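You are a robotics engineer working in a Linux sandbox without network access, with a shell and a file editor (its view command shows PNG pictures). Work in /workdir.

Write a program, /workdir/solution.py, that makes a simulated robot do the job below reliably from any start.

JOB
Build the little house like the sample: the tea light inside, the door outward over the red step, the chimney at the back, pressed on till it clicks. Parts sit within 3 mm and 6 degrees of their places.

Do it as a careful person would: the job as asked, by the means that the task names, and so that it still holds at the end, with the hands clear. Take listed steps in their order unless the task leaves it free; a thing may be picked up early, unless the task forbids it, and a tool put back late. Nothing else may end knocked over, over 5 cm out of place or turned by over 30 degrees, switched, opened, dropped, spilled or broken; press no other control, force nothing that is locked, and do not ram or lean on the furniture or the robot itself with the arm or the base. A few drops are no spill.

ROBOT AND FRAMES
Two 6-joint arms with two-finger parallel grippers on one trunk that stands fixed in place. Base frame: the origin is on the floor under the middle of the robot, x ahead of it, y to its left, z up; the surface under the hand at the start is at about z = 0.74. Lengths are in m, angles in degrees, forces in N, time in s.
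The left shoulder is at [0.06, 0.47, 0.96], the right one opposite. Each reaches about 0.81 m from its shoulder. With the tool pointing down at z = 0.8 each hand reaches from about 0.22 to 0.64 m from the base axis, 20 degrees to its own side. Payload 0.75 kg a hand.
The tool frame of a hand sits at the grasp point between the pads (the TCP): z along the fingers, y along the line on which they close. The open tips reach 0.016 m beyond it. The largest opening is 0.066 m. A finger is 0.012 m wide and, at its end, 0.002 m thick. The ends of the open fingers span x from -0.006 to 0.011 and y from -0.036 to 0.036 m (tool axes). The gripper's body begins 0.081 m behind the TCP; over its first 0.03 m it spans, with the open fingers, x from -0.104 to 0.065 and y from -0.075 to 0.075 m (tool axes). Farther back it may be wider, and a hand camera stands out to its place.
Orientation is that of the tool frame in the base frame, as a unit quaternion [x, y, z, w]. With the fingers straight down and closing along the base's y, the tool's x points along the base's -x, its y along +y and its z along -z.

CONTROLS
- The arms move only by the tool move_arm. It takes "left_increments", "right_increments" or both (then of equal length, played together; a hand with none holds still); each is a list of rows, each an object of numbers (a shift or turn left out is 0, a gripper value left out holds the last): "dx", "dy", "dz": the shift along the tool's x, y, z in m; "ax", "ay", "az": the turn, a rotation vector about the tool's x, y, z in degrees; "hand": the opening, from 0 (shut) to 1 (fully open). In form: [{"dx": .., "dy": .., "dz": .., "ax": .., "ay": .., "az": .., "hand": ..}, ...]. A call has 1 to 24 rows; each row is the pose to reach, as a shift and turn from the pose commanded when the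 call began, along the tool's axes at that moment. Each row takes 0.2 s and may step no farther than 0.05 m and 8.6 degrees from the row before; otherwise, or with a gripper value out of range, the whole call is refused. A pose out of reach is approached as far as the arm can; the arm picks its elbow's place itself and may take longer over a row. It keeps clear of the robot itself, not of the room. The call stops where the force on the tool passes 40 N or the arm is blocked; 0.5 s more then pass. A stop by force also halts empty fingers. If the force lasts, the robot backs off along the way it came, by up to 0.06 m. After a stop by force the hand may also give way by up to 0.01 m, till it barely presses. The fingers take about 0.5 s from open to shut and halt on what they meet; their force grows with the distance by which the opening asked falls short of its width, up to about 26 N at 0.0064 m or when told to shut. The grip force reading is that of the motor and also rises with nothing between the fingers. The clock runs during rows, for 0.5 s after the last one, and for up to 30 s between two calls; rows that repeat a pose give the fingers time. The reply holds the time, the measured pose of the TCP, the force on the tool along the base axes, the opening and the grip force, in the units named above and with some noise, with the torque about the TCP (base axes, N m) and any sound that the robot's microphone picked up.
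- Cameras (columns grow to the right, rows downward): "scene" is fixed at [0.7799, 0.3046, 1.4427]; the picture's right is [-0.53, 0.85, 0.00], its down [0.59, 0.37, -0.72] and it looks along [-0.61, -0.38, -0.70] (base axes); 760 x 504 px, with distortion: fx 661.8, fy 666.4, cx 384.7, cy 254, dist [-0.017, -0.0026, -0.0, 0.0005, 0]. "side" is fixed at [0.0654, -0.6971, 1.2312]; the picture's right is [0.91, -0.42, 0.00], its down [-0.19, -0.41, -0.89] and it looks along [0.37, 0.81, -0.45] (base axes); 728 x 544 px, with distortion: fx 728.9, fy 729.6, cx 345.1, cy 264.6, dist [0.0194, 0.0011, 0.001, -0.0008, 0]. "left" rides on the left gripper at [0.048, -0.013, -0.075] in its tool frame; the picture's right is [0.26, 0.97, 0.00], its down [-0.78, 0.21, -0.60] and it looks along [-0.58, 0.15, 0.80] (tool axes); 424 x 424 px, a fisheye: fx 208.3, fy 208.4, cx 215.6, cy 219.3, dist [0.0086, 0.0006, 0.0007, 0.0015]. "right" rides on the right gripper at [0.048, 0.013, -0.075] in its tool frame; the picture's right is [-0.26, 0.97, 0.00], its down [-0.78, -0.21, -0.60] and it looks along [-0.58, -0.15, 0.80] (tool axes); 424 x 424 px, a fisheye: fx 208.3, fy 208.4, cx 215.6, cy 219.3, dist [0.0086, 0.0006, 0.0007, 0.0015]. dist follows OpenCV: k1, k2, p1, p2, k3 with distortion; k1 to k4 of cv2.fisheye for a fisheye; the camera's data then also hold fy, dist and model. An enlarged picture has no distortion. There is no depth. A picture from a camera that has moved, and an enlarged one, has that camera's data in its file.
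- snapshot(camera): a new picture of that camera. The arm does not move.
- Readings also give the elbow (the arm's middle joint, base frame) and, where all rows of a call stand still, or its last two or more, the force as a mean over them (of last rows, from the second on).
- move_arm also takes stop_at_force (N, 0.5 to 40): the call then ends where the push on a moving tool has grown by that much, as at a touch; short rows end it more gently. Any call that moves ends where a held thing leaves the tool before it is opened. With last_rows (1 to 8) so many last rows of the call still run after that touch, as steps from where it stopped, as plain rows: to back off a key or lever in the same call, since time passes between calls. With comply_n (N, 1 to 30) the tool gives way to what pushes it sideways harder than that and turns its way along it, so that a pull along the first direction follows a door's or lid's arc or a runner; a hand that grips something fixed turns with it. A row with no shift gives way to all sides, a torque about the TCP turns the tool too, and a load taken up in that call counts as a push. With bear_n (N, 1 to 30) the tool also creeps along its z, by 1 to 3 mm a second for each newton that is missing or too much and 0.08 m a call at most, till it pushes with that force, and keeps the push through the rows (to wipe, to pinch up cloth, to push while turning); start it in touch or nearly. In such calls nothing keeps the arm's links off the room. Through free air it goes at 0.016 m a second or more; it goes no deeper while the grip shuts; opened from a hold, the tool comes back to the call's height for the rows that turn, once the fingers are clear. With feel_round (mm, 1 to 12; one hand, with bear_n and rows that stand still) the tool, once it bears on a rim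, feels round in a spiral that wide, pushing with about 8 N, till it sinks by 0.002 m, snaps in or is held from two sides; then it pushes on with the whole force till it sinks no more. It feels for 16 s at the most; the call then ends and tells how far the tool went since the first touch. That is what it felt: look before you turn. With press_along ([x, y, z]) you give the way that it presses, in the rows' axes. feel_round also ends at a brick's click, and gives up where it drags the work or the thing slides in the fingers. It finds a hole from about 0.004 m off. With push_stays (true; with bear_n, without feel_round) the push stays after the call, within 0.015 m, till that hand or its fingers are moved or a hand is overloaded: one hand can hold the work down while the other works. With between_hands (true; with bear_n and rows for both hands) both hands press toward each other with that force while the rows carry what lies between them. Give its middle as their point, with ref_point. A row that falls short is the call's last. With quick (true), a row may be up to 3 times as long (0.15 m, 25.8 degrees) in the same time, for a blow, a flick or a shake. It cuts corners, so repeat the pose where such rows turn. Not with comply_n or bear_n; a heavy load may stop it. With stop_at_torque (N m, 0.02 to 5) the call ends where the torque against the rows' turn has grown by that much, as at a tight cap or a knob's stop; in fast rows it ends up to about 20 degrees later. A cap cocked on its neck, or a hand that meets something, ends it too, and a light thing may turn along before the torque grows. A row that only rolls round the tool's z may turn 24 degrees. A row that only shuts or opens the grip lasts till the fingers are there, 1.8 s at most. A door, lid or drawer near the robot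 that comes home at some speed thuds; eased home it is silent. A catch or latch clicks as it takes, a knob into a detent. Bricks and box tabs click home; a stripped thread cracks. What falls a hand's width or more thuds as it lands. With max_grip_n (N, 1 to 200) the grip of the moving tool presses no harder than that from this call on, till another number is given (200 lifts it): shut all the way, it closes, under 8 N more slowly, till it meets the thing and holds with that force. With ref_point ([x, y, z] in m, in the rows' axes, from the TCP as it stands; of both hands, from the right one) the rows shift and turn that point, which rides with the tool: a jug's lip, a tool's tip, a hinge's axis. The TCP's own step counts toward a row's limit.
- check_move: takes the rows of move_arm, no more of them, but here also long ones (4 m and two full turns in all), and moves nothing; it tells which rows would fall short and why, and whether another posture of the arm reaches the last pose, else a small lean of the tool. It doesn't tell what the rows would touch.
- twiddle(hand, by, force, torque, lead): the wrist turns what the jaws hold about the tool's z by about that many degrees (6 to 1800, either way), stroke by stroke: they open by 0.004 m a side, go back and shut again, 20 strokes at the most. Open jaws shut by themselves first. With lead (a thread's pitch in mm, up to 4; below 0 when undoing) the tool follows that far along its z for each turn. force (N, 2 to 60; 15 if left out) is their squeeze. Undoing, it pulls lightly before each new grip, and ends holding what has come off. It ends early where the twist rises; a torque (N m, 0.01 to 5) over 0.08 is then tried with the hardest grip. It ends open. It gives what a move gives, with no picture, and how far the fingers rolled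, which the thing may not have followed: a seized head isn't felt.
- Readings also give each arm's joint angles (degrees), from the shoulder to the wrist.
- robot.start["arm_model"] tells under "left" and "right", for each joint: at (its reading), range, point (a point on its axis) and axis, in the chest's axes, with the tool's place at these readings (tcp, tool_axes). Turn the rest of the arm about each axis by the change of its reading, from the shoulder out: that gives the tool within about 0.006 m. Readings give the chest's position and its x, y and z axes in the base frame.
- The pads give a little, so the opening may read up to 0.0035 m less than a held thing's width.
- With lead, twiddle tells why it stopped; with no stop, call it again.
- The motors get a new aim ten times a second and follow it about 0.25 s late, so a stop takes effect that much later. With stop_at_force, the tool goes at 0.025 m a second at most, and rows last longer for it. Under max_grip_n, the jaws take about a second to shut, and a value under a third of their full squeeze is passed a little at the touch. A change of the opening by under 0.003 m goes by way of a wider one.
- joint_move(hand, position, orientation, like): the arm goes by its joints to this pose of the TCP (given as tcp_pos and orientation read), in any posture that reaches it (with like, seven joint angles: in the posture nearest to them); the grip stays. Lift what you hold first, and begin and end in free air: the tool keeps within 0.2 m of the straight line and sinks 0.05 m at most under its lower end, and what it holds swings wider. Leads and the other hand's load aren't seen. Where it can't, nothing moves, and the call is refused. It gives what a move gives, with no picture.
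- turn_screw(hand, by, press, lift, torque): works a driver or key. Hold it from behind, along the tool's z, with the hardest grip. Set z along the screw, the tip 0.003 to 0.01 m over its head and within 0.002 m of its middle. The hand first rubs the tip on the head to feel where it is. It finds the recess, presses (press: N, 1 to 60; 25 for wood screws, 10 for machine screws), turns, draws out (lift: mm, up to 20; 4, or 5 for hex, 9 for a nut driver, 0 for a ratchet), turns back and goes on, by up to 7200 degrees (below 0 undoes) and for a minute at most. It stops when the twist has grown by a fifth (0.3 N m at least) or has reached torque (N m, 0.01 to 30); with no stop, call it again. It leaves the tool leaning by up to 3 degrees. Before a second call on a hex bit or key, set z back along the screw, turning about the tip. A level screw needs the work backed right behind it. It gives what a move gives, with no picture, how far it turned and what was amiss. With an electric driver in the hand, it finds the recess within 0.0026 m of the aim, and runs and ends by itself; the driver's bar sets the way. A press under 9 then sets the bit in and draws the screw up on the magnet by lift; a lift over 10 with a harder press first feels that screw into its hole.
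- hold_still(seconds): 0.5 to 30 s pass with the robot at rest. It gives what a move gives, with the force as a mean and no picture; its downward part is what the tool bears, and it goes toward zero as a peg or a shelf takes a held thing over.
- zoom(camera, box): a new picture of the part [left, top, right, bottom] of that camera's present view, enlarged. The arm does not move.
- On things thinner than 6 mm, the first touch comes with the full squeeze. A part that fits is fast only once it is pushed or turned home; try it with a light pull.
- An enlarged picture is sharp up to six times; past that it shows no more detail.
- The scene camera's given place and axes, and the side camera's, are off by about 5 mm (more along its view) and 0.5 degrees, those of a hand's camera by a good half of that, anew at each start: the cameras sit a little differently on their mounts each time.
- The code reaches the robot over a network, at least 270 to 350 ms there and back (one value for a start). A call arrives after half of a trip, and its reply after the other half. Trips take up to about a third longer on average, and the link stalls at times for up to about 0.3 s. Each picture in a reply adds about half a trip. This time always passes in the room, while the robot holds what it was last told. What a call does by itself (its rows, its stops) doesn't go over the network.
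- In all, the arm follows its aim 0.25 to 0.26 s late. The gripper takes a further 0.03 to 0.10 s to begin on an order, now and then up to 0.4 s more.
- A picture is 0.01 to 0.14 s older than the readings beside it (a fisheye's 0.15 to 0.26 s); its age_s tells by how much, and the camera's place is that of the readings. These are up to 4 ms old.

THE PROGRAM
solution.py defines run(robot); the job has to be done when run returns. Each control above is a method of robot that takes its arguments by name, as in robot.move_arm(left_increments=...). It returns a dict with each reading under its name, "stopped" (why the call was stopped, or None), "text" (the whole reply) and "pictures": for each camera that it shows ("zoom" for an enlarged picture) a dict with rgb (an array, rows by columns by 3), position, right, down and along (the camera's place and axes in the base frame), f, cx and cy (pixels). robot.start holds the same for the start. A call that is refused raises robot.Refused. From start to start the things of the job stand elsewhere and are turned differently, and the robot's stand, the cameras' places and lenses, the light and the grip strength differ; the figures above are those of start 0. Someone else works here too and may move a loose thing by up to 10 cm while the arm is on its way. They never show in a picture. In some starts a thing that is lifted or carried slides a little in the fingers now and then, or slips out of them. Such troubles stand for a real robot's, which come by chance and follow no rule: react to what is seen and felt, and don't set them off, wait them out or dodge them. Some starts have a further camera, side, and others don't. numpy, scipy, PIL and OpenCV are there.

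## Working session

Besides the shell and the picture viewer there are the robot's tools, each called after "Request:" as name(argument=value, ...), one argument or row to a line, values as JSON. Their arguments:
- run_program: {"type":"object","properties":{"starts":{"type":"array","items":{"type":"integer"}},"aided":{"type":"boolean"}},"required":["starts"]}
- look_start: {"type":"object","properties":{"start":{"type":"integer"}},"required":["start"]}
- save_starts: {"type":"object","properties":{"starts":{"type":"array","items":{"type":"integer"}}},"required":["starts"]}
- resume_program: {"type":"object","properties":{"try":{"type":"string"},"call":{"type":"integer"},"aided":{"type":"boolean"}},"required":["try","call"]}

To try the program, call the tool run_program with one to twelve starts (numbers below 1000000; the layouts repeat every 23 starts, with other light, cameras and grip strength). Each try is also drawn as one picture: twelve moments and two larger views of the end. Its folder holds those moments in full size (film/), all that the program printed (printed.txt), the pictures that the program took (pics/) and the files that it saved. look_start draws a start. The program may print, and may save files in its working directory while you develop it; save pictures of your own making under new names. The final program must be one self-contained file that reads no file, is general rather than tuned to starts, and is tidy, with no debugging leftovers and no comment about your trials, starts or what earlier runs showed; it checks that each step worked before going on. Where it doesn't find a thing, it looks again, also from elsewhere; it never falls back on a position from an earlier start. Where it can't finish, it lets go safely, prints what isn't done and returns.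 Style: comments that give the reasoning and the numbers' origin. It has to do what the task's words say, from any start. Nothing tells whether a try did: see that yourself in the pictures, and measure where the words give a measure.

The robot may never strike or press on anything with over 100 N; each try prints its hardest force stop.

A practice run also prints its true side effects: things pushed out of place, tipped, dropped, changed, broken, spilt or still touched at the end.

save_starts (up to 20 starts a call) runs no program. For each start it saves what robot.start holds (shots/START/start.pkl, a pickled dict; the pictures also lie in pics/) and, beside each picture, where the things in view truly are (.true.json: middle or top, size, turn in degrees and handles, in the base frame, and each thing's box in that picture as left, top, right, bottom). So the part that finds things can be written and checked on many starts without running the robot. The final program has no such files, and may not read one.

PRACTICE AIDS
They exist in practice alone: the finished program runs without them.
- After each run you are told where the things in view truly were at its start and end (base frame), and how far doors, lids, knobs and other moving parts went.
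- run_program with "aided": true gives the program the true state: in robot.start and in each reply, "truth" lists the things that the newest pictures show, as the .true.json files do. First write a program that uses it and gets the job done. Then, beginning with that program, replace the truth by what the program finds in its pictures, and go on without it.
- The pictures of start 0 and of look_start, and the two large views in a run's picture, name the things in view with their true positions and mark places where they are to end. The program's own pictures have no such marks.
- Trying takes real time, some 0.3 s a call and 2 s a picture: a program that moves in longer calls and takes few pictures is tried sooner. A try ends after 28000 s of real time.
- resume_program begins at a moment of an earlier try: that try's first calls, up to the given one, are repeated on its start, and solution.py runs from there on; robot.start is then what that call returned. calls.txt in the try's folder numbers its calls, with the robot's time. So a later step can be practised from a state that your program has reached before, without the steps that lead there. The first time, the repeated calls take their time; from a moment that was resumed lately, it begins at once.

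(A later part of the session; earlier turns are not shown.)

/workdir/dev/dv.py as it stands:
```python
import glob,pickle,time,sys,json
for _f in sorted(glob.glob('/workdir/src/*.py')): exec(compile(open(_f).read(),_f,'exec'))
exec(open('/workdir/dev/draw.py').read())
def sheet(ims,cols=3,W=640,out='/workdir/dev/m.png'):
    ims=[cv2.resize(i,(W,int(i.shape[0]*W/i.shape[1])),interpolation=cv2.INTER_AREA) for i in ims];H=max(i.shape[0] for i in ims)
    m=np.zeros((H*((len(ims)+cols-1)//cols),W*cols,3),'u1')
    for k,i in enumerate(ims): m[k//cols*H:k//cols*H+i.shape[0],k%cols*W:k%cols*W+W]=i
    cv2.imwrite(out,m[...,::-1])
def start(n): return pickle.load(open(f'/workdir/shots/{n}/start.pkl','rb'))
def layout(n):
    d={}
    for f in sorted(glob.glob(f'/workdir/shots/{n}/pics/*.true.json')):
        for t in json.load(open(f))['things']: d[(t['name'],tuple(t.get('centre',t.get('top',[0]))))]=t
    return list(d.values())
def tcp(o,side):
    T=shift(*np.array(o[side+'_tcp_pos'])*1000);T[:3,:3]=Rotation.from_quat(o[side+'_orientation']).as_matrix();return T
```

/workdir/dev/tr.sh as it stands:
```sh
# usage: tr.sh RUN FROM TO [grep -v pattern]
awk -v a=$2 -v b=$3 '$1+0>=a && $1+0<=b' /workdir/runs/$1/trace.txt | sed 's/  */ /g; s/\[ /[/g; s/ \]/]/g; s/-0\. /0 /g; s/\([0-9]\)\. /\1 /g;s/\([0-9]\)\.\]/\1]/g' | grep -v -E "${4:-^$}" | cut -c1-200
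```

```bash
cd /workdir && cat src/40_arm.py
```

```text
# ----------------------------------------------------------------------------------------------
# The arms.
# ----------------------------------------------------------------------------------------------

DOWN = turn("y", 180)                           # fingers down, closing along y
UPPER_ARM, UPPER_ARM_BEND = 305.85, 11.227      # link sizes, from the robot's arm model
FOREARM, HAND = 300.0, 199.8
OPENING = 66.0
PADS_GIVE = 3.5         # the opening reads up to this much less than a held thing's width
FULL_GRIP = 200.0       # this number lifts the limit on the grip's force
# Friction holds each joint until its aim leads by about this much (measured by slow sweeps).
FRICTION = np.array([0.24, 0.65, 0.48, 0.13, 0.10, 0.40])
SHAKE = FRICTION * (2.6, -2.8, 2.7, 3.3, 3.3, 2.2)     # the motors' lag passes on about a third of it
STIFFNESS = np.array([1.0, 3.8, 3.8, 1.3, 0.65, 0.25])  # N m a degree, from pressing on the work
LONGEST_SPAN = 598.0    # from shoulder to wrist, with the elbow still bent by 18 degrees
MARGIN_SPARE = 11.0     # plans keep this many degrees more off the joints' limits than moves must
JOINT_ERROR = np.array([1.0, 1.0, 1.0, 2.2, 2.2, 2.2])  # adds up to the 2 to 6 degrees told of the hand
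# What fixed offsets of the joints leave unexplained of the hand's true pose; it goes with posture.
POSTURE_ERROR = np.array([0.8, 0.8, 0.8, 0.35, 0.35, 0.35])


class Joints(Node):
    """An arm's chain of joints. Here `local` and the error are the offsets of their readings."""

    def __init__(self, world, side):
        super().__init__(world, local=np.zeros(6), spread=JOINT_ERROR)
        self.sign = -1 if side == "left" else 1
        self.shoulder = np.array([60.0, -470.0 * self.sign, 960.0])
        self.readings = np.zeros(6)

    def elbow(self, joints):
        """The forearm's frame: at the elbow, with z towards the wrist."""
        return (shift(*self.shoulder) @ turn("z", self.sign * joints[0]) @ turn("y", joints[1] + UPPER_ARM_BEND)
                @ shift(z=UPPER_ARM) @ turn("y", joints[2] - UPPER_ARM_BEND))

    def forward(self, joints):
        return (self.elbow(joints) @ shift(z=FOREARM) @ turn("z", self.sign * joints[3]) @ turn("y", joints[4])
                @ turn("z", self.sign * joints[5]) @ shift(z=HAND))

    def inverse(self, pose):
        """Joint angles (elbow up) for a pose or an array of poses; a straight arm if too far."""
        wrist = pose[..., :3, 3] - HAND * pose[..., :3, 2] - self.shoulder
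        x, y, z = np.moveaxis(wrist, -1, 0)
        span = np.clip(norm(wrist, axis=-1), 50, UPPER_ARM + FOREARM - 0.01)
        waist = np.arctan2(y, x)
        upper = np.arctan2(np.hypot(x, y), z) - np.arccos(
            (UPPER_ARM ** 2 + span ** 2 - FOREARM ** 2) / (2 * UPPER_ARM * span))
        bend = np.arccos((span ** 2 - UPPER_ARM ** 2 - FOREARM ** 2) / (2 * UPPER_ARM * FOREARM))
        cw, sw, cf, sf = np.cos(waist), np.sin(waist), np.cos(upper + bend), np.sin(upper + bend)
        forearm = np.array([[cw * cf, sw * cf, -sf], [-sw, cw, 0 * cw], [cw * sf, sw * sf, cf]])
        m = np.moveaxis(forearm, (0, 1), (-2, -1)) @ pose[..., :3, :3]
        angles = np.stack([self.sign * waist, upper, bend, self.sign * np.arctan2(m[..., 1, 2], m[..., 0, 2]),
                           np.arccos(np.clip(m[..., 2, 2], -1, 1)),
                           self.sign * np.arctan2(m[..., 2, 1], -m[..., 2, 0])], -1)
        return np.degrees(angles) + (0, -UPPER_ARM_BEND, UPPER_ARM_BEND, 0, 0, 0)

    def jacobian(self, joints):
        """The tool's motion in its own frame for one degree of each joint."""
        back = inv(self.forward(joints))
        return np.transpose([to_six(back @ self.forward(joints + 0.01 * e)) for e in np.eye(6)]) / 0.01

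    @property
    def pose(self):
        return self.forward(self.readings + self.local)

    def own_rates(self):
        return self.jacobian(self.readings + self.local)

    def nudge(self, error):
        self.local = self.local + error


class Trouble(Exception):
    """A step did not work out as planned. The job is given up if that recurs more often than `patience`."""
    patience = 3


class Missing(Trouble):
    """A thing was not found, although it was sought all round."""
    patience = 1


class Link:
    """The calls to the robot. Sounds are collected, whichever reply tells of them."""

    def __init__(self, robot):
        self.robot, self.start, self.heard = robot, robot.start, ""

    def call(self, control, **arguments):
        try:
            reply = getattr(self.robot, control)(**arguments)
        except self.robot.Refused as refusal:
            raise Trouble(f"{control} was refused: {refusal}") from refusal
        self.heard += str(reply.get("heard") or "")
        return reply


class Arm(Node):
    """One arm. Poses are true poses of the tool; joint angles are as the motors read them."""

    def __init__(self, link, world, side):
        self.link, self.side, self.joints = link, side, Joints(world, side)
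        super().__init__(world, self.joints, spread=POSTURE_ERROR)
        self.fingers = [Body(world, "finger", shape, self) for shape in FINGERS]
        self.palm, self.forearm = Body(world, "hand", PALM, self), Body(world, "forearm", LIMB, self)
        self.held, self.grasp, self.pinching = None, None, False
        self.read(link.start)
        self.start_afresh()
        mount = inv(self.pose) @ View(link.start["pictures"][side]).stated_pose
        self.eye = Node(world, self, mount, (2.2, 2.2, 4.0, 0.3, 0.3, 0.3))

    def start_afresh(self):
        """Rows count from the commanded pose, which no reply tells: `aim` is the estimate of it."""
        self.goal = self.joints.readings
        self.aim, self.aim_is_rough = self.joints.forward(self.goal - self.sag(self.goal)), True
        self.lead = np.zeros(6)     # how far the joints' aims run ahead of their goals

    def forward(self, joints):
        return self.joints.forward(joints + self.joints.local) @ self.local

    def inverse(self, pose):
        return self.joints.inverse(pose @ inv(self.local)) - self.joints.local

    @property
    def goal_pose(self):
        return self.forward(self.goal)

    def margin(self, pose):
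        """Degrees left to the nearest joint limit, straight elbow or straight wrist."""
        joints = self.inverse(pose)
        low, high = (-60, -60, 36, -165, 15, -168), (110, 75, 150, 165, 120, 168)
        return np.minimum(joints - low, high - joints).min(-1)

    @staticmethod
    def sag(joints):
        """How far gravity bends shoulder and elbow beyond their aims (fitted to readings)."""
        upper, fore = np.sin(np.radians([joints[1] + UPPER_ARM_BEND, joints[1] + joints[2]]))
        return np.array([0, 0.71 * upper + 0.33 * fore, 0.77 * fore, 0, 0, 0])

    def read(self, reply):
        """Takes the joint angles, sharpened by the TCP's position, which is read more finely."""
        joints = np.delete(reply[self.side + "_joint angles"], 2)
        pose = self.joints.forward(joints)
        rates = self.joints.jacobian(joints)[:3]
        missing = apply(inv(pose), np.array(reply[self.side + "_tcp_pos"]) * 1000)
        joints = joints + rates.T @ np.linalg.solve(rates @ rates.T + 6 * np.eye(3), missing)
        keep = np.exp(-norm(joints - self.joints.readings) / 60)
        self.local = from_six(keep * to_six(self.local))
        self.loosen(POSTURE_ERROR * np.sqrt(1 - keep ** 2), keep=keep)
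        self.joints.readings = joints
        self.width = reply[self.side + "_grip_width"] * 1000
        for finger, side in zip(self.fingers, (-1, 1)):
            finger.local = shift(y=side * self.width / 2)
        self.forearm.local = inv(pose) @ self.joints.elbow(joints)

    def send(self, aims, width=None, **options):
        """Plays joint aims, each in one row if the limits on a row's step allow."""
        poses = [self.aim]
        for joints in aims:
            poses += stages(poses[-1], self.joints.forward(joints - self.sag(joints)), 46, 8.2)
        for first in range(1, len(poses), 24):
            batch = poses[first:first + 24]
            steps = [to_six(inv(self.aim) @ pose) / (1e3, 1e3, 1e3, 1, 1, 1) for pose in batch]
            rows = [dict(zip(("dx", "dy", "dz", "ax", "ay", "az"), step.tolist())) for step in steps]
            if width is not None:
                rows[0]["hand"] = float(np.clip(width / OPENING, 0, 1))
            reply = self.link.call("move_arm", **{self.side + "_increments": rows}, **options)
            self.read(reply)
            self.aim = batch[-1]
            stopped = reply["stopped"] or "fell short" * ("out of reach" in reply["text"])
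            if stopped:
                self.start_afresh()
            if self.held and (self.width < min(self.grasp.width - PADS_GIVE, 0.7 * self.grasp.width)
                              or "left the tool" in stopped):
                lost, self.held = self.held, None
                lost.lose()
                lost.upset = True
                raise Trouble(f"the {lost.name} slipped out of the fingers")
            if stopped:
                raise Trouble(f"the {self.side} arm was stopped on its way")

    def follow(self, goals):
        """Goes through joint goals, each joint's aim leading by its friction in the way it turns."""
        aims = []
        for goal in goals:
            self.lead = np.clip(self.lead + 6 * (goal - self.goal), -FRICTION, FRICTION)
            self.goal = goal
            aims.append(goal + self.lead)
        self.send(aims)

    def overreach(self, pose):
        """How far, and which way, the wrist would be beyond the arm's reach at this pose."""
        out = apply(pose, (0, 0, -HAND)) - self.joints.shoulder
        return unit(out) * max(norm(out) - LONGEST_SPAN, 0)

    def within_reach(self, pose):
        """The pose, unless it is too far. Then the hand leans by up to 3 degrees about the foot of
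        what it holds, which the slots' play allows, and for the rest it comes nearer."""
        foot = apply(pose, self.held.local[:3, 3] if self.held else TIP)
        lever = apply(pose, (0, 0, -HAND)) - foot
        lean = np.clip(np.degrees(np.cross(self.overreach(pose), lever) / (lever @ lever)), -3, 3)
        pose = from_six(np.r_[foot, lean]) @ shift(*-foot) @ pose
        return shift(*-self.overreach(pose)) @ pose

    def line(self, start, end, step):
        """Joint goals along a straight line, at most `step` mm and 6 degrees apart."""
        return [self.inverse(self.within_reach(pose)) for pose in stages(start, end, step, 6)]

    def swing(self, start, end, step):
        """Joint goals from one set of angles to another, at most `step` mm and 7 degrees apart."""
        poses = [self.forward(q) for q in np.linspace(start, end, 9)]
        sixes = np.array([to_six(inv(a) @ b) for a, b in zip(poses, poses[1:])])
        count = int(8 * max(norm(sixes[:, :3], axis=1).max() / step, norm(sixes[:, 3:], axis=1).max() / 7)) + 1
        return list(np.linspace(start, end, count + 1)[1:])

    def move(self, pose, step=15.0):
        goals = self.line(self.goal_pose, pose, step)
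        self.follow(goals + goals[-1:])

    def glide(self, pose, step=1.5, push=0.0):
        """A slow move with shaking aims. The shake hardly moves the joints, but it frees them from
        friction, and as it fades they come to rest close to their goals.

        At the end the fingertips push straight down with `push` N. Just aiming lower would also
        shove the work sideways, as the joints are not equally soft."""
        goals = self.line(self.goal_pose, pose, step)
        self.goal = goals[-1]
        levers = np.degrees(pose[2, :3] @ self.joints.jacobian(self.goal)[:3]) / 1000
        self.lead = -push * levers / STIFFNESS
        if push:
            goals += list(np.linspace(self.goal, self.goal + self.lead, 6)[1:])
        sizes = [1.0] * len(goals) + [*np.linspace(1, 0.35, 11), 0.0]
        goals += goals[-1:] * 12
        self.send([goal + SHAKE * (-1) ** i * size for i, (goal, size) in enumerate(zip(goals, sizes))])

    def settle(self, pose, gain):
        """Glides to a pose in free air. Where the hand comes to rest tells how far off `aim` is."""
        self.glide(pose, 4.0)
        miss = inv(self.joints.forward(self.goal)) @ self.joints.forward(self.joints.readings)
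        self.aim = self.aim @ from_six(gain * to_six(miss))

    def find_aim(self):
        if self.aim_is_rough:
            for gain in (1.0, 0.5):
                self.settle(self.goal_pose, gain)
            self.aim_is_rough = False

    def steer(self, pose, tolerance, point=TIP, tries=4):
        """Comes to rest in free air with a point of the tool's frame on its goal."""
        if norm(self.overreach(pose)) > 14 or self.margin(self.within_reach(pose)) < -MARGIN_SPARE:
            raise Trouble(f"the {self.side} arm does not reach there")
        if norm((pose - self.goal_pose)[:3, 3]) > 8:
            self.move(pose, 8.0)
        misses = []
        for gain in (0.5, 0.35, 0.3, 0.25)[:tries]:
            self.settle(pose, gain)
            misses.append(apply(self.pose, point) - apply(self.goal_pose, point))
            if norm(misses[-1] * (1, 1, 0.4)) < tolerance:
                return
            # Friction leaves the hand now on one side, now on the other; what blocks it, always on the same.
            if norm(sum(misses[1:])) > 10:
                self.aim_is_rough = True
                raise Trouble(f"something is in the way of the {self.side} hand")

    def grip(self, width, force=FULL_GRIP):
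        self.pinching = not width
        self.send([self.goal + self.lead] * (2 if width else 5), width, max_grip_n=force)

    def relax(self):
        """Takes the aims back to where the joints are, so that nothing springs on letting go."""
        self.glide(self.pose, 5.0)
```

```bash
cd /workdir && sh dev/tr.sh 026_start94 200 318 glide | cut -c1-190 | tail -100
```

```text
 205 454 see right base+ 1.00/624 [0 -0.3 0 0 0.1 0.3] 
 205 454 => [545.04 -155.36 -3.33]
 206 454 see scene* sample 0.93/431 | holder+ 0.84/351 | base+ 0.86/406 | roof 0.93/199 | chimney 0.80/20 
 206 454 ADVANCE side wall
 206 454 PICK right side wall G(lean 30 hd 90 tip [0 2 29] w57)
 206 454 TAKE right side wall G(lean 30 hd 90 tip [0 2 29] w57)
 209 462 see right* sample+ 0.96/217 [-0.2 0 0.6 0 0 0] 
 210 462 see right holder+ 0.98/290 [-0.1 -0.4 0.7 0 0.2 0] 
 216 480 see right holder+ 0.98/258 [0 -0.5 0.4 -0.1 0.1 -0] 
 223 503 see right side wall 0.89/81 [0 2.9 2.3 0.7 0.3 0.4] 
 224 503 see scene side wall 0.87/42 [-0.3 0.6 0.4 0.1 0 -0.4] 
 225 503 see side side wall 0.88/82 [0.4 -1.2 -0.1 -0.4 0.2 0.2] 
 225 503 DELIVER right P(base [580 -158 766])
 225 503 PUT right P(base [580 -158 766])
 227 510 see right* sample+ 0.97/414 [-0.2 -0.9 -0.6 0 0.1 0.1] 
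 228 510 see right base+ 0.95/440 [0.2 0.3 0.3 0.1 0 0] | side wall 1.00/141 [0.2 0.2 -0.2 0.3 -0.1 -0] 
 229 510 see scene base+ 0.83/623 [-0.6 -0.1 -0.5 0 0 -0] | side wall 0.83/148 [0 -0.2 0.1 0.1 0 0.1] 
 230 510 see side base+ 0.88/568 [0.2 -0.4 0 0 0 0.1] | side wall 0.99/133 [0 -0.2 0 -0.1 0 -0.1] 
 236 529 see right base+ 0.92/412 [-0.1 -0.3 -0.1 0 0 0] | side wall 1.00/142 [0 0.3 0.1 0 0 0] 
 237 529 see scene base+ 0.83/602 [0 0.3 -0.4 0 0 -0.1] | side wall 0.86/144 [-0.1 -0.1 0.2 0.2 -0.1 0.1] 
 238 529 see side base+ 0.88/542 [0.4 0 -0.1 0 0 0.1] | side wall 0.97/134 [0 0 0 -0.1 0 -0.1] 
 241 544 RELEASE right base
 245 552 see right base+ 0.98/645 [-0.6 -0.2 -0.1 0 0 -0.3] 
 246 552 see scene base+ 0.86/842 [-0.7 0 -0.2 0 0 0] 
 247 552 see side base+ 0.91/825 [-0.2 -0.2 -0.1 0 0 0] 
 247 552 => side wall [0.4 -0.1 0.2 0.1 0 0.1]
 248 552 see scene* sample 0.93/431 | holder+ 0.86/338 | base+ 0.81/409 | roof 0.93/201 | chimney 1.00/31 
 248 552 ADVANCE side wall
 248 552 PICK right side wall G(lean 50 hd 90 tip [0 4 49] w57)
 248 552 TAKE right side wall G(lean 50 hd 90 tip [0 4 49] w57)
 250 560 see right* sample+ 0.99/239 [-0.6 0.3 0.5 -0.1 0.1 0.1] 
 251 560 see right holder+ 0.99/284 [-0.1 -0.3 0.9 0 0.1 0.1] 
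 255 571 see right holder+ 0.91/213 [0.1 -0.1 -0.1 0 0 -0] 
 264 602 see right side wall 0.91/30 [-0.3 2 0.3 2.4 0.4 0] 
 265 602 see scene side wall 0.36/55 [0.2 0.9 0 0 0 0.2] MISS side wall
 266 602 see side side wall 0.92/120 [1.2 -2.5 0 -2.3 -0.3 -0.3] 
 266 602 DELIVER right P(base [509 -154 766])
 266 602 PUT right P(base [509 -154 766])
 269 613 see right* sample+ 0.90/498 [-1.1 1 -0.5 0.2 0.1 0.2] 
 270 613 see right base+ 0.90/274 [0.3 0.4 0.4 0.1 -0.1 -0] | side wall 0.98/78 [0.3 0.1 -0.1 0.1 -0.2 0.2] 
 271 613 see scene base+ 0.91/693 [-0.4 -0.2 -0.5 0 0 -0.1] | side wall 1.00/162 [0.2 -0.4 0.2 -0.2 0.2 0.3] 
 272 613 see side base+ 0.95/869 [0.1 -0.5 -0.1 0 0 0] | side wall 0.98/155 [-0.2 0 0 0.2 0 -0.2] 
 276 625 see right base+ 0.91/271 [0.1 -0.2 -0.1 0 -0.1 -0.1] | side wall 0.97/80 [-0.1 0.4 0 0.3 0 0.2] 
 277 625 see scene base+ 0.91/687 [-0.1 0.1 -0.4 0 0 -0] | side wall 0.94/162 [0 -0.2 0 0 0 0] 
 278 625 see side base+ 0.95/862 [0.2 -0.1 0 0 0 0] | side wall 1.00/154 [-0.1 -0.1 0 0 0 -0.1] 
 282 641 RELEASE right base
 286 649 see right base+ 0.97/384 [0 0.3 0.2 0.2 -0.1 0.2] 
 287 649 see scene base+ 0.88/939 [-0.5 -0.3 -0.4 0 0 -0] 
 288 649 see side base+ 0.93/1095 [0.1 -0.6 -0.2 0 0 0.1] 
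 288 649 => side wall [-0.3 0.3 0.3 0.1 0 0]
 289 649 see scene* sample 0.93/430 | holder+ 0.73/317 | base+ 0.87/436 | roof 0.88/205 | chimney 0.92/23 
 289 649 ADVANCE door gable
 289 649 DRAG door gable left [-50 -86.6 0]
 293 666 see left* sample+ 0.73/418 [0.4 0.2 1.2 0.1 -0.1 -0] 
 294 666 see left holder+ 0.70/497 [-0.1 0.4 0.2 0.1 0 0.1] MISS door gable
 295 666 see scene holder+ 0.67/621 [-0.5 0.9 0.5 0 0 -0.1] MISS door gable
 296 666 see side holder+ 0.77/580 [-0.9 -0.4 0.9 0 0 0.1] 
 296 666 TROUBLE the door gable is not where it was
 296 666 RECOVER
 297 666 see scene* sample 0.91/431 | holder+ 0.73/315 | base+ 0.87/436 | roof 0.82/199 | chimney 0.92/23 
 297 666 ADVANCE door gable
 297 666 DRAG door gable left [-50 -86.6 0]
 300 674 see left* sample+ 0.73/415 [-0.1 0 0.1 0 0 -0] MISS door gable
 301 674 see left holder+ 0.69/498 [-0.1 0.4 0.1 0.1 0 0.1] MISS door gable
 302 674 see scene holder+ 0.68/624 [-0.2 0.1 0.5 0 0 -0.1] MISS door gable
 303 674 see side holder+ 0.77/581 [-0.6 -0.6 0.8 0 0 0] 
 303 674 TROUBLE the door gable is not where it was
 303 674 RECOVER
 304 674 see scene* sample 0.91/432 | holder+ 0.73/314 | base+ 0.87/436 | roof 0.82/199 | chimney 0.92/23 
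 304 674 ADVANCE door gable
 304 674 DRAG door gable left [-50 -86.6 0]
 307 683 see left* sample+ 0.73/413 [-0.1 -0.1 -0.1 0 0 -0] MISS door gable
 308 683 see left holder+ 0.69/501 [-0.1 0.3 0 0 0 0.1] MISS door gable
 309 683 see scene holder+ 0.68/626 [-0.2 0.4 0.4 0 0 0] MISS door gable
 310 683 see side holder+ 0.76/585 [-0.6 -0.3 0.6 0 0 0.1] 
 310 683 TROUBLE the door gable is not where it was
 310 683 RECOVER
 311 683 see scene* sample 0.92/432 | holder+ 0.74/310 | base+ 0.87/438 | roof 0.82/201 | chimney 0.92/23 
 311 683 ADVANCE door gable
 311 683 DRAG door gable left [-50 -86.6 0]
 314 692 see left* sample+ 0.72/412 [0 0 0.1 0 0 0] MISS door gable
 315 692 see left holder+ 0.69/497 [0.1 0.7 0.1 0 0 0.1] MISS door gable
 316 692 see scene holder+ 0.68/625 [-0.2 0 0.5 0 0 -0.1] MISS door gable
 317 692 see side holder+ 0.77/581 [-0.5 -0.5 0.6 0 0 0] 
 317 692 TROUBLE the door gable is not where it was
 317 692 LEAVE
```

```bash
cd /workdir && cat src/45_sight.py src/55_scout.py
```

```text
# ----------------------------------------------------------------------------------------------
# Looking and searching.
# ----------------------------------------------------------------------------------------------

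SEEN = 0.45     # wrong poses seldom get more than a third of their edge points borne out
GONE = 0.2      # even in deep shade, more are found of a thing that is there
SURE = 0.55     # a search picks the best of many poses, so it must ask for more
CLEARLY_SEEN = 0.65     # a part that has turned a little in the fingers may still get half
SHOT_ERROR = (0.25, 0.25, 0.5, 0.05, 0.05, 0.1)     # allows for lenses and shapes not being exact
GUESSED = np.array([6.0, 6.0, 0.0, 0.0, 0.0, 8.0])  # how far off `guesses` is
CLIMBED = np.array([2.0, 2.0, 2.0, 6.0, 6.0, 6.0])  # how far off `likely_poses` is
TILE = 110.0    # half the side of the squares in which the table is searched
TILES = grid((310, 530), (-440, -220, 0, 220))
CELL = 5.0
CELL_X, CELL_Y = np.arange(150, 720, CELL), np.arange(-500, 400, CELL)


def cells_at(points):
    """The indices of the table's cells under these points."""
    return tuple(np.clip(((points[..., k] - cells[0]) / CELL).round().astype(int), 0, len(cells) - 1)
                 for k, cells in enumerate((CELL_X, CELL_Y)))


class Sight:
    """All cameras, and the ways to use them."""

    def __init__(self, link, world, arms):
        self.link, self.world = link, world
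        views = {name: View(picture) for name, picture in link.start["pictures"].items()}
        self.lenses, self.mounts = views, {arm.side: arm.eye for arm in arms}
        self.fixed = [name for name in ("scene", "side") if name in views]
        for name in self.fixed:
            self.mounts[name] = Node(world, None, views[name].stated_pose, (4, 4, 8, 0.45, 0.45, 0.45))
        self.shot, self.first_views = Node(world), {}
        self.votes = np.zeros((2, len(CELL_X), len(CELL_Y)), int)   # for bare table, and against

    def picture(self, camera, points=None):
        """A new picture; enlarged on these points, if any (None if they are out of view)."""
        lens, mount = self.lenses[camera], self.mounts[camera]
        if points is None:
            view = View(self.link.call("snapshot", camera=camera)["pictures"][camera], self.shot)
        else:
            # The rim of a fisheye would take up most of the enlarged picture.
            rim = 0.1 * lens.size if lens.lens == "fisheye" else np.zeros(2)
            pixels = lens.pixels(apply(inv(mount.pose), points))
            low, high = np.maximum(pixels.min(0) - 14, rim), np.minimum(pixels.max(0) + 14, lens.size - rim)
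            if (high - low).min() < 24:
                return None
            box = [int(x) for x in (*low, *high)]
            view = View(self.link.call("zoom", camera=camera, box=box)["pictures"]["zoom"], self.shot)
        view.mount, view.pose = mount, mount.pose
        return view

    def keep(self, view):
        """Fixes a view's camera and the arms in it where they are, so that it can be used later."""
        view.mount = Node(self.world, None, view.mount.pose)
        view.others = [Placed(body.shape, body.pose) for body in self.world.bodies()]
        return view

    def open(self, view):
        self.shot.put(view.mount.pose, SHOT_ERROR, view.mount)
        view.pose = self.shot.pose
        return view

    def match(self, view, *groups, enough=SEEN):
        """Fits each group of bodies in turn, keeping the good fits.

        Tells for each body whether it is there; those that hardly show are left out."""
        verdicts = {}
        self.open(view)
        for bodies in groups:
            state, fit = self.world.state(), Fit(view, bodies)
            good = share(fit.found) > (enough if bodies is groups[-1] else SEEN)
            for body in bodies:
                found = fit.points(body) * good
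                if share(found) > SEEN or len(found) > 20 and share(found) < GONE:
                    verdicts[body] = share(found) > SEEN
            if not good:
                self.world.restore(state)
                view.pose = self.shot.pose
        return verdicts

    def look(self, cameras, *groups, focus=None, enough=SEEN):
        """Like `match`, in an enlarged picture of each camera. One that shows a body is enough."""
        if focus is None:
            focus = np.vstack([body.corners for bodies in groups for body in bodies])
        verdicts = {}
        for view in filter(None, (self.picture(camera, focus) for camera in cameras)):
            for body, there in self.match(view, *groups, enough=enough).items():
                verdicts[body] = verdicts.get(body) or there
        return verdicts

    def try_poses(self, views, body, poses, spread):
        """Leaves the body at the pose that fits best, and tells how well that is."""
        before, outcomes = self.world.state(), []
        for pose in poses:
            self.world.restore(before)
            body.put(pose, spread, pivot=pose @ shift(*body.shape.middle))
            body.tie_to(views[0].mount)
            fits = [Fit(self.open(view), [body]) for view in views]
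            marks = np.concatenate([fit.points(material=body.shape.mark) for fit in fits])
            # A pose that hides the mark is a little less sure than one that shows it rightly.
            marked = min((marks.sum() + 3) / (len(marks) + 10) / 0.35, 1)
            score = share(np.concatenate([fit.found for fit in fits])) * marked * body.has_room()
            outcomes.append((score, self.world.state()))
        score, state = max(outcomes, key=lambda outcome: outcome[0])
        self.world.restore(state)
        return score

    def search(self, camera, bodies):
        """Looks with one camera for bodies that stand on the table; those found become known."""
        box = grid((-TILE - 50, TILE + 50), (-TILE - 50, TILE + 50), (0, 80))
        views = [(self.picture(camera, box + (*tile, TABLE_Z)), tile) for tile in TILES]
        for body in bodies:
            found = []
            for view, tile in views:
                if view:
                    found += guesses(self.open(view), body.shape, body.turns, tile, TILE, self.world.bodies())
            for _ in range(3):
                found = sorted((guess for guess in found if guess[0] > 0.3), key=lambda guess: -guess[0])
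                if body.known or not found:
                    break
                near = [norm((pose - found[0][1])[:3, 3]) < body.shape.radius for _, pose in found]
                self.confirm(camera, body, [pose for (_, pose), here in zip(found, near) if here][:4])
                found = [guess for guess, here in zip(found, near) if not here]

    def confirm(self, camera, body, poses):
        """Tries guessed poses in a close view, and then the best one turned half round. The holder
        looks most alike when it is also shifted by one slot."""
        before = self.world.state()
        view = self.picture(camera, apply(poses[0], body.shape.corners))
        if view:
            self.try_poses([view], body, poses, GUESSED)
            pose = body.pose
            self.world.restore(before)
            twins = [pose @ shift(x) @ turn("z", 180) for x in (0, -SLOT_PITCH, SLOT_PITCH)]
            if self.try_poses([view], body, [pose, *twins], GUESSED / 2) > SURE:
                body.regain()
            else:
                self.world.restore(before)

    def redness(self, view, door_pose):
        """For the points of a gable's door at this pose that a view shows, how red they are."""
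        points, eye = apply(door_pose, DOOR_POINTS), view.pose[:3, 3]
        rays, pixels = unit(points - eye), view.project(points)
        depth = cast(eye, rays, self.world.bodies())[0]
        shown = view.shows(pixels) & (depth > norm(points - eye, axis=1)) & (rays @ door_pose[:3, 1] > 0.2)
        return view.likeness(sample(view.rgb, pixels[None])[0], RED)[shown]

    def changes(self, size):
        """The two places where the fixed cameras show most that is new and not known, of about this size."""
        cells, change = grid(CELL_X, CELL_Y, [TABLE_Z + 10]), 0.0
        for camera, then in self.first_views.items():
            now, eye = self.keep(self.picture(camera)), then.pose[:3, 3]
            edges = cv2.blur(edge_maps(200 * (now.rgb + 20) / (then.rgb + 20)).max(0), (5, 5))
            hidden = np.isfinite(cast(eye, unit(cells - eye), then.others + now.others)[0]).reshape(len(CELL_X), -1)
            pixels = now.project(cells).reshape(*hidden.shape, 2)
            change += sample(edges, pixels) * (now.shows(pixels) & ~binary_dilation(hidden, iterations=2))
        change = cv2.GaussianBlur(change * binary_dilation(self.votes[0], iterations=20), None, size / CELL / 2).ravel()
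        first = cells[change.argmax()]
        return [first, cells[np.argmax(change * (norm(cells - first, axis=1) > 2 * size))]]

    def map_table(self, view):
        """Notes which cells of the table this view shows bare and which it shows covered."""
        cells, eye = grid(CELL_X, CELL_Y, [TABLE_Z]), view.pose[:3, 3]
        hidden = np.isfinite(cast(eye, unit(cells - eye), self.world.bodies())[0])
        pixels = view.project(cells).reshape(len(CELL_X), len(CELL_Y), 2)
        shown = view.shows(pixels) & ~binary_dilation(hidden.reshape(pixels.shape[:2]), iterations=2)
        colours = sample(view.rgb, pixels) / view.white
        bare = (colours.min(-1) > 0.55) & (colours.min(-1) > 0.78 * colours.max(-1))   # stains and shade pass
        # A white thing shows only by its sharp edges.
        sharp = sample(cv2.dilate(edge_maps(view.rgb).max(0), None), pixels) > 0.9
        bare &= ~binary_dilation(shown & sharp, iterations=2)
        self.votes += [shown & bare, shown & ~bare]


# ----------------------------------------------------------------------------------------------
# Getting about, and keeping track of the things.
# ----------------------------------------------------------------------------------------------

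# How far off a thing may be (shifts and turns in its own frame; for a held one, at the fingertips).
IN_SLOT = np.array([0.3, 0.25, 0.1, 1.5, 0.2, 0.6])
NUDGED = np.array([1.5, 1.5, 0.0, 0.0, 0.0, 1.0])
LET_GO = np.array([1.0, 1.0, 1.5, 2.5, 2.5, 2.0])
PINCHED = np.array([1.5, 0.3, 1.5, 1.5, 2.5, 1.5])
SLIPPED = np.array([6.0, 0.3, 6.0, 3.0, 15.0, 3.0])
HUNT_REACH = 55.0   # how far round one place a fallen part is sought in one set of pictures


class Scout:
    """Knows the things of the job and where they are."""

    def __init__(self, robot):
        self.link, self.world = Link(robot), World()
        self.arms = [Arm(self.link, self.world, side) for side in ("left", "right")]
        self.sight = Sight(self.link, self.world, self.arms)
        eyes = [self.sight.mounts[camera].pose[:3, 3] for camera in self.sight.fixed]
        self.parking = {arm: parking_pose(arm, eyes) for arm in self.arms}
        thing = partial(Thing, self.world)
        self.sample, self.holder = thing("sample", HOUSE), thing("holder", HOLDER)
        self.base = thing("base", BASE, BASE_GRASPS)
        on_base, in_holder = partial(places, self.base, TAB), partial(places, self.holder, TAB, (0, 180))
        self.light = thing("tea light", TEA_LIGHT, LIGHT_GRASPS, LIGHT_RESCUES, on_base(ROUND, LIGHT_SEAT), steady=35)
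        sides = [thing("side wall", SIDE_WALL, SIDE_GRASPS, SIDE_RESCUES, on_base((0, 180), seat),
                       in_holder(*SIDE_SLOTS)) for seat in SIDE_SEATS]
        # The door's gable gets its door once a picture has shown where that is.
        self.door, self.window = self.gables = [
            thing(name, WINDOW_GABLE, GABLE_GRASPS, GABLE_RESCUES, on_base(angles, seat), in_holder(*GABLE_SLOTS))
            for name, angles, seat in (("door gable", [0], DOOR_SEAT), ("window gable", (0, 180), WINDOW_SEAT))]
        self.roof = thing("roof", ROOF, ROOF_GRASPS, ROOF_RESCUES, places(self.base, 0, [0], ROOF_SEAT), steady=20)
        self.chimney = thing("chimney", CHIMNEY, CHIMNEY_GRASPS, CHIMNEY_RESCUES,
                             places(self.roof, PEG, ROUND, CHIMNEY_SEAT), steady=14)
        # The side walls go before the gables: between two gables they would have only 0.5 mm to spare.
        self.walls = sides + self.gables
        self.parts = [self.light, *self.walls, self.roof, self.chimney]
        for wall, slot in zip(self.walls, SIDE_SLOTS + GABLE_SLOTS):
            wall.put(self.holder.pose @ slot, IN_SLOT, self.holder)
            wall.regain()
        self.holder.lose()

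    def other(self, arm):
        return self.arms[arm is self.arms[0]]

    def go(self, arm, goal, opening=None):
        obstacles = obstacles_of(self.world, *(arm.held.stack() if arm.held else ()))
        other = self.other(arm)
        way = arm.held and plan_carry(arm, goal, obstacles, self.covered)
        obstacles += arm_at(other, other.pose, other.width)
        arm.follow(way or plan_way(arm, goal, obstacles, max(arm.width, opening or 0)))
        # The more the posture has changed, the farther off the estimate of the aim can be.
        arm.aim_is_rough |= norm((arm.pose - arm.goal_pose)[:3, 3]) > 9
        arm.find_aim()
        if opening and not arm.held and abs(opening - arm.width) > 0.5:
            arm.grip(opening)

    def travel(self, arm, goal, opening=None):
        """Takes an arm to a pose, after the other one has made room (unless it holds out a part)."""
        self.park(self.other(arm))
        self.go(arm, goal, opening)

    def park(self, *arms):
        for arm in arms:
            if not arm.held and norm((arm.pose - self.parking[arm])[:3, 3]) > 50:
                self.go(arm, self.parking[arm])

    def look_round(self, arm):
        """A wide picture of all that stands on the table, which corrects the arm's offsets."""
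        standing = [thing for thing in things_of(self.world) if thing.family()[0].parent is None]
        view, state = self.sight.picture(arm.side), self.world.state()
        for doubt in (EXACT, JOINT_ERROR / 2) if standing else ():
            arm.joints.loosen(doubt)
            if any(self.sight.match(view, standing).values()):
                self.sight.map_table(view)
                return
        self.world.restore(state)

    def hand_cameras(self, points, count, arms=None, facing=UP):
        """Brings hand cameras to see these points from several sides, and names each in its turn."""
        arms = arms or [arm for arm in self.arms if arm.held] or self.arms
        views = viewpoints(arms, points, count, facing)
        for arm, pose in sorted(views, key=lambda view: view[0] is not views[0][0]):
            self.travel(arm, pose, OPENING)
            self.look_round(arm)
            yield arm.side

    def cameras(self, points, count, facing=UP):
        yield from self.sight.fixed
        yield from self.hand_cameras(points, count, facing=facing)

    def survey(self):
        """Finds all things, and measures the errors of both arms by them and by their own fingers."""
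        self.park(*self.arms)
        for arm in self.arms:
            arm.find_aim()
        self.review()
        for camera in self.sight.fixed:
            self.sight.first_views[camera] = view = self.sight.keep(self.sight.picture(camera))
            self.sight.map_table(view)
        for arm in self.arms:
            thing = min(self.holder, self.base, key=lambda thing: norm(thing.middle - arm.joints.shoulder))
            for camera in self.hand_cameras(thing.corners, 1, [arm]):
                for opening in (OPENING, 30):
                    arm.grip(opening)
                    self.sight.look([camera], arm.fingers, focus=apply(arm.pose, grid((-15, 20), (-55, 55), (-10, 16))))
                self.look_round(arm)
                self.sight.look([camera], thing.stack())
        self.find_door()

    def find_door(self):
        """Looks which gable in the holder has the red door, and on which side."""
        slots = self.door.slots
        for slot in slots:
            for camera in self.cameras(apply(slot.pose, DOOR_POINTS), 2, facing=-slot.pose[:3, 1]):
                view = self.sight.picture(camera, np.vstack([body.corners for body in self.holder.stack()]))
                if view and any(self.sight.match(view, self.holder.stack()).values()):
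                    reds = [share(self.sight.redness(view, place.pose), 12) for place in slots]
                    if max(reds) > SEEN:
                        index = np.argmax(reds)
                        self.door.shape = self.door.own_shape = DOOR_GABLE
                        self.door.put(slots[index].pose, IN_SLOT, self.holder)
                        self.window.put(slots[index - 2].pose, IN_SLOT, self.holder)
                        return
        self.holder.lose()
        self.holder.upset = True    # so that it is sought with all cameras
        raise Trouble("no gable shows a door")

    def review(self):
        """Makes sure that all things are still where they were, and looks for those that are not."""
        families = [thing.stack() for thing in things_of(self.world) if thing.parent is None]
        for family in families:
            family[0].loosen(NUDGED, on_table(*family[0].middle[:2]))
        # The wide picture is too coarse to measure by; it only tells what needs a closer look.
        state = self.world.state()
        verdicts = self.sight.match(self.sight.picture("scene"), *families)
        self.world.restore(state)
        for family in families:
            doubtful = [thing for thing in family if not verdicts.get(thing, thing.parent)
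                        and not (thing is self.light and thing.done)]   # the walls shade it too much
            if doubtful:
                self.inspect(family, doubtful)
        # The sample is found first, so that its roof and chimney are not taken for the loose ones.
        missing = [thing for thing in (self.sample, self.base, self.holder, self.roof, *self.walls, self.light,
                                       self.chimney) if not thing.found]
        if missing:
            self.find(missing)

    def inspect(self, family, doubtful):
        missed = []
        for camera in self.cameras(np.vstack([thing.corners for thing in doubtful]), 2):
            verdicts = self.sight.look([camera], family)
            doubtful = [thing for thing in doubtful if not verdicts.get(thing)]
            missed += [] if camera in self.sight.fixed else verdicts
            if not doubtful:
                break
        for thing in doubtful:
            if thing in missed and thing.known:
                thing.upset |= thing.parent is not None
                thing.lose()

    def find(self, things):
        self.park(*self.arms)
        standing = [thing for thing in things if not thing.upset]
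        for camera in self.sweep() if standing else ():
            self.sight.search(camera, standing)
            standing = [thing for thing in standing if not thing.found]
            if not standing:
                break
        for thing in things:
            if not thing.found:
                self.hunt(thing)

    def sweep(self):
        """Names the fixed cameras, then brings hand cameras over the table, strip by strip. They look
        away from the robot, so that even at the table's edge a dark thing shows against white."""
        yield from self.sight.fixed
        for x, y in [*grid([290], (-50, 100, -200, -350)), *grid([410], (-275, -125, 25, 175))]:
            points = grid((x - 60, x, x + 60), (y - 60, y + 60), [TABLE_Z + 10])
            yield from self.hand_cameras(points, 1, facing=np.array([-1.0, 0.0, 0.2]))

    def hunt(self, thing):
        """Looks for a thing in any position: where the table has changed, where it was, and round that."""
        last, searched = thing.middle, []
        changed = self.sight.changes(thing.shape.radius) if self.sight.first_views else []
        ring = [last + 1.7 * HUNT_REACH * turn("z", angle)[:3, 0] for angle in ROUND[::2]]
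        for centre in [*changed[:1], last, *changed[1:], *ring]:
            if all(norm((centre - other)[:2]) > HUNT_REACH / 3 for other in searched):
                searched.append(centre)
                score, place = self.hunt_at(thing, centre, 0.8)
                if SEEN < score and not thing.found:    # it may lie partly outside these pictures
                    self.hunt_at(thing, place, SURE)
                if thing.found:
                    return
        raise Missing(f"the {thing.name} is not to be found")

    def hunt_at(self, thing, centre, enough):
        """Tells how well and where the thing fits best near a centre; with enough, it counts as found."""
        centre, reach = np.r_[centre[:2], TABLE_Z + 30], HUNT_REACH + thing.shape.radius / 2
        top = max([60, *(other.corners[:, 2].max() - TABLE_Z for other in things_of(self.world)
                         if norm((other.middle - centre)[:2]) < reach)])
        rings = (reach, 5), (reach / 2, 15), (reach / 4, 35), (reach / 2, top + 20)
        points = np.array([(*spot, TABLE_Z + z) for radius, z in rings for spot in circle(*centre[:2], radius, 12)])
        views = [self.sight.keep(view) for camera in self.cameras(points, 3)
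                 for view in [self.sight.picture(camera, points)] if view]
        poses = likely_poses(views, thing.shape, centre, HUNT_REACH, things_of(self.world))
        poses += [place.pose for place in thing.vacant([*thing.seats[:1], *thing.slots])
                  if norm(place.pose[:2, 3] - centre[:2]) < HUNT_REACH]
        state = self.world.state()
        score, place = self.sight.try_poses(views, thing, poses, CLIMBED), thing.middle
        if score > enough:
            thing.regain()
            self.settle(thing)
        else:
            self.world.restore(state)
        return score, place

    @staticmethod
    def settle(thing):
        """Notes how a thing that was found again lies: it may have fallen into a seat or a slot."""
        pose = thing.pose
        if thing.is_round:      # its grasps are laid out from its x axis, so take one that is level
            pose = pose @ turn("z", bearing(pose[2]) + 90)
        thing.put(pose, LET_GO / 2, *thing.homes())
        thing.upset = thing.parent is None and thing.rescues is not None

    def unsettle(self, thing):
        """Whatever the hand has touched may have moved a little, with all that is joined to it."""
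        for body in thing.family():
            if body.parent is None:
                body.loosen(NUDGED, on_table(*body.middle[:2]))
            elif body in self.walls or body is self.roof:
                body.loosen(NUDGED if body is self.roof else IN_SLOT * (0.5, 0.3, 0, 1, 0, 0.5))

    def covered(self, points):
        """Whether something other than the job's things is on the table at these points, or no table."""
        sides = ConvexHull(np.vstack([thing.corners[:, :2] for thing in things_of(self.world)])).equations
        amid = (grid(CELL_X, CELL_Y, [1]) @ sides.T).max(1).reshape(len(CELL_X), -1) < 15
        bare, not_bare = self.sight.votes
        taken = np.uint8((2 * bare <= not_bare) & ((not_bare > 0) | ~amid))
        # Specks of under 25 by 45 mm are stains and shadows.
        taken = np.maximum(*[cv2.morphologyEx(taken, cv2.MORPH_OPEN, np.ones(size)) for size in ((5, 9), (9, 5))])
        return taken[cells_at(points)] > 0

    def spots_for(self, part, wish, keep_free=()):
        return free_spots(self.arms, part, self.covered, [*keep_free, *obstacles_of(self.world, *part.stack())], wish)
```

```bash
cd /workdir && cat dev/pics.py; python3 dev/pics.py 3 520 026_start94:255,264,266,294,295,296
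```

```text
# usage: pics.py COLS W RUN:call,call ... : raw pictures of a run in dev/m.png
exec(open('/workdir/dev/dv.py').read())
ims=[]
for a in sys.argv[3:]:
    r,cs=a.split(':');l=pickle.load(open(f'/workdir/runs/{r}/log.pkl','rb'))
    for c in cs.split(','):
        im=np.array(list(l[int(c)][2]['pictures'].values())[0]['rgb']).copy();cv2.putText(im,c,(5,25),0,.9,(255,0,255),2);ims.append(im)
sheet(ims,int(sys.argv[1]),int(sys.argv[2]))
```

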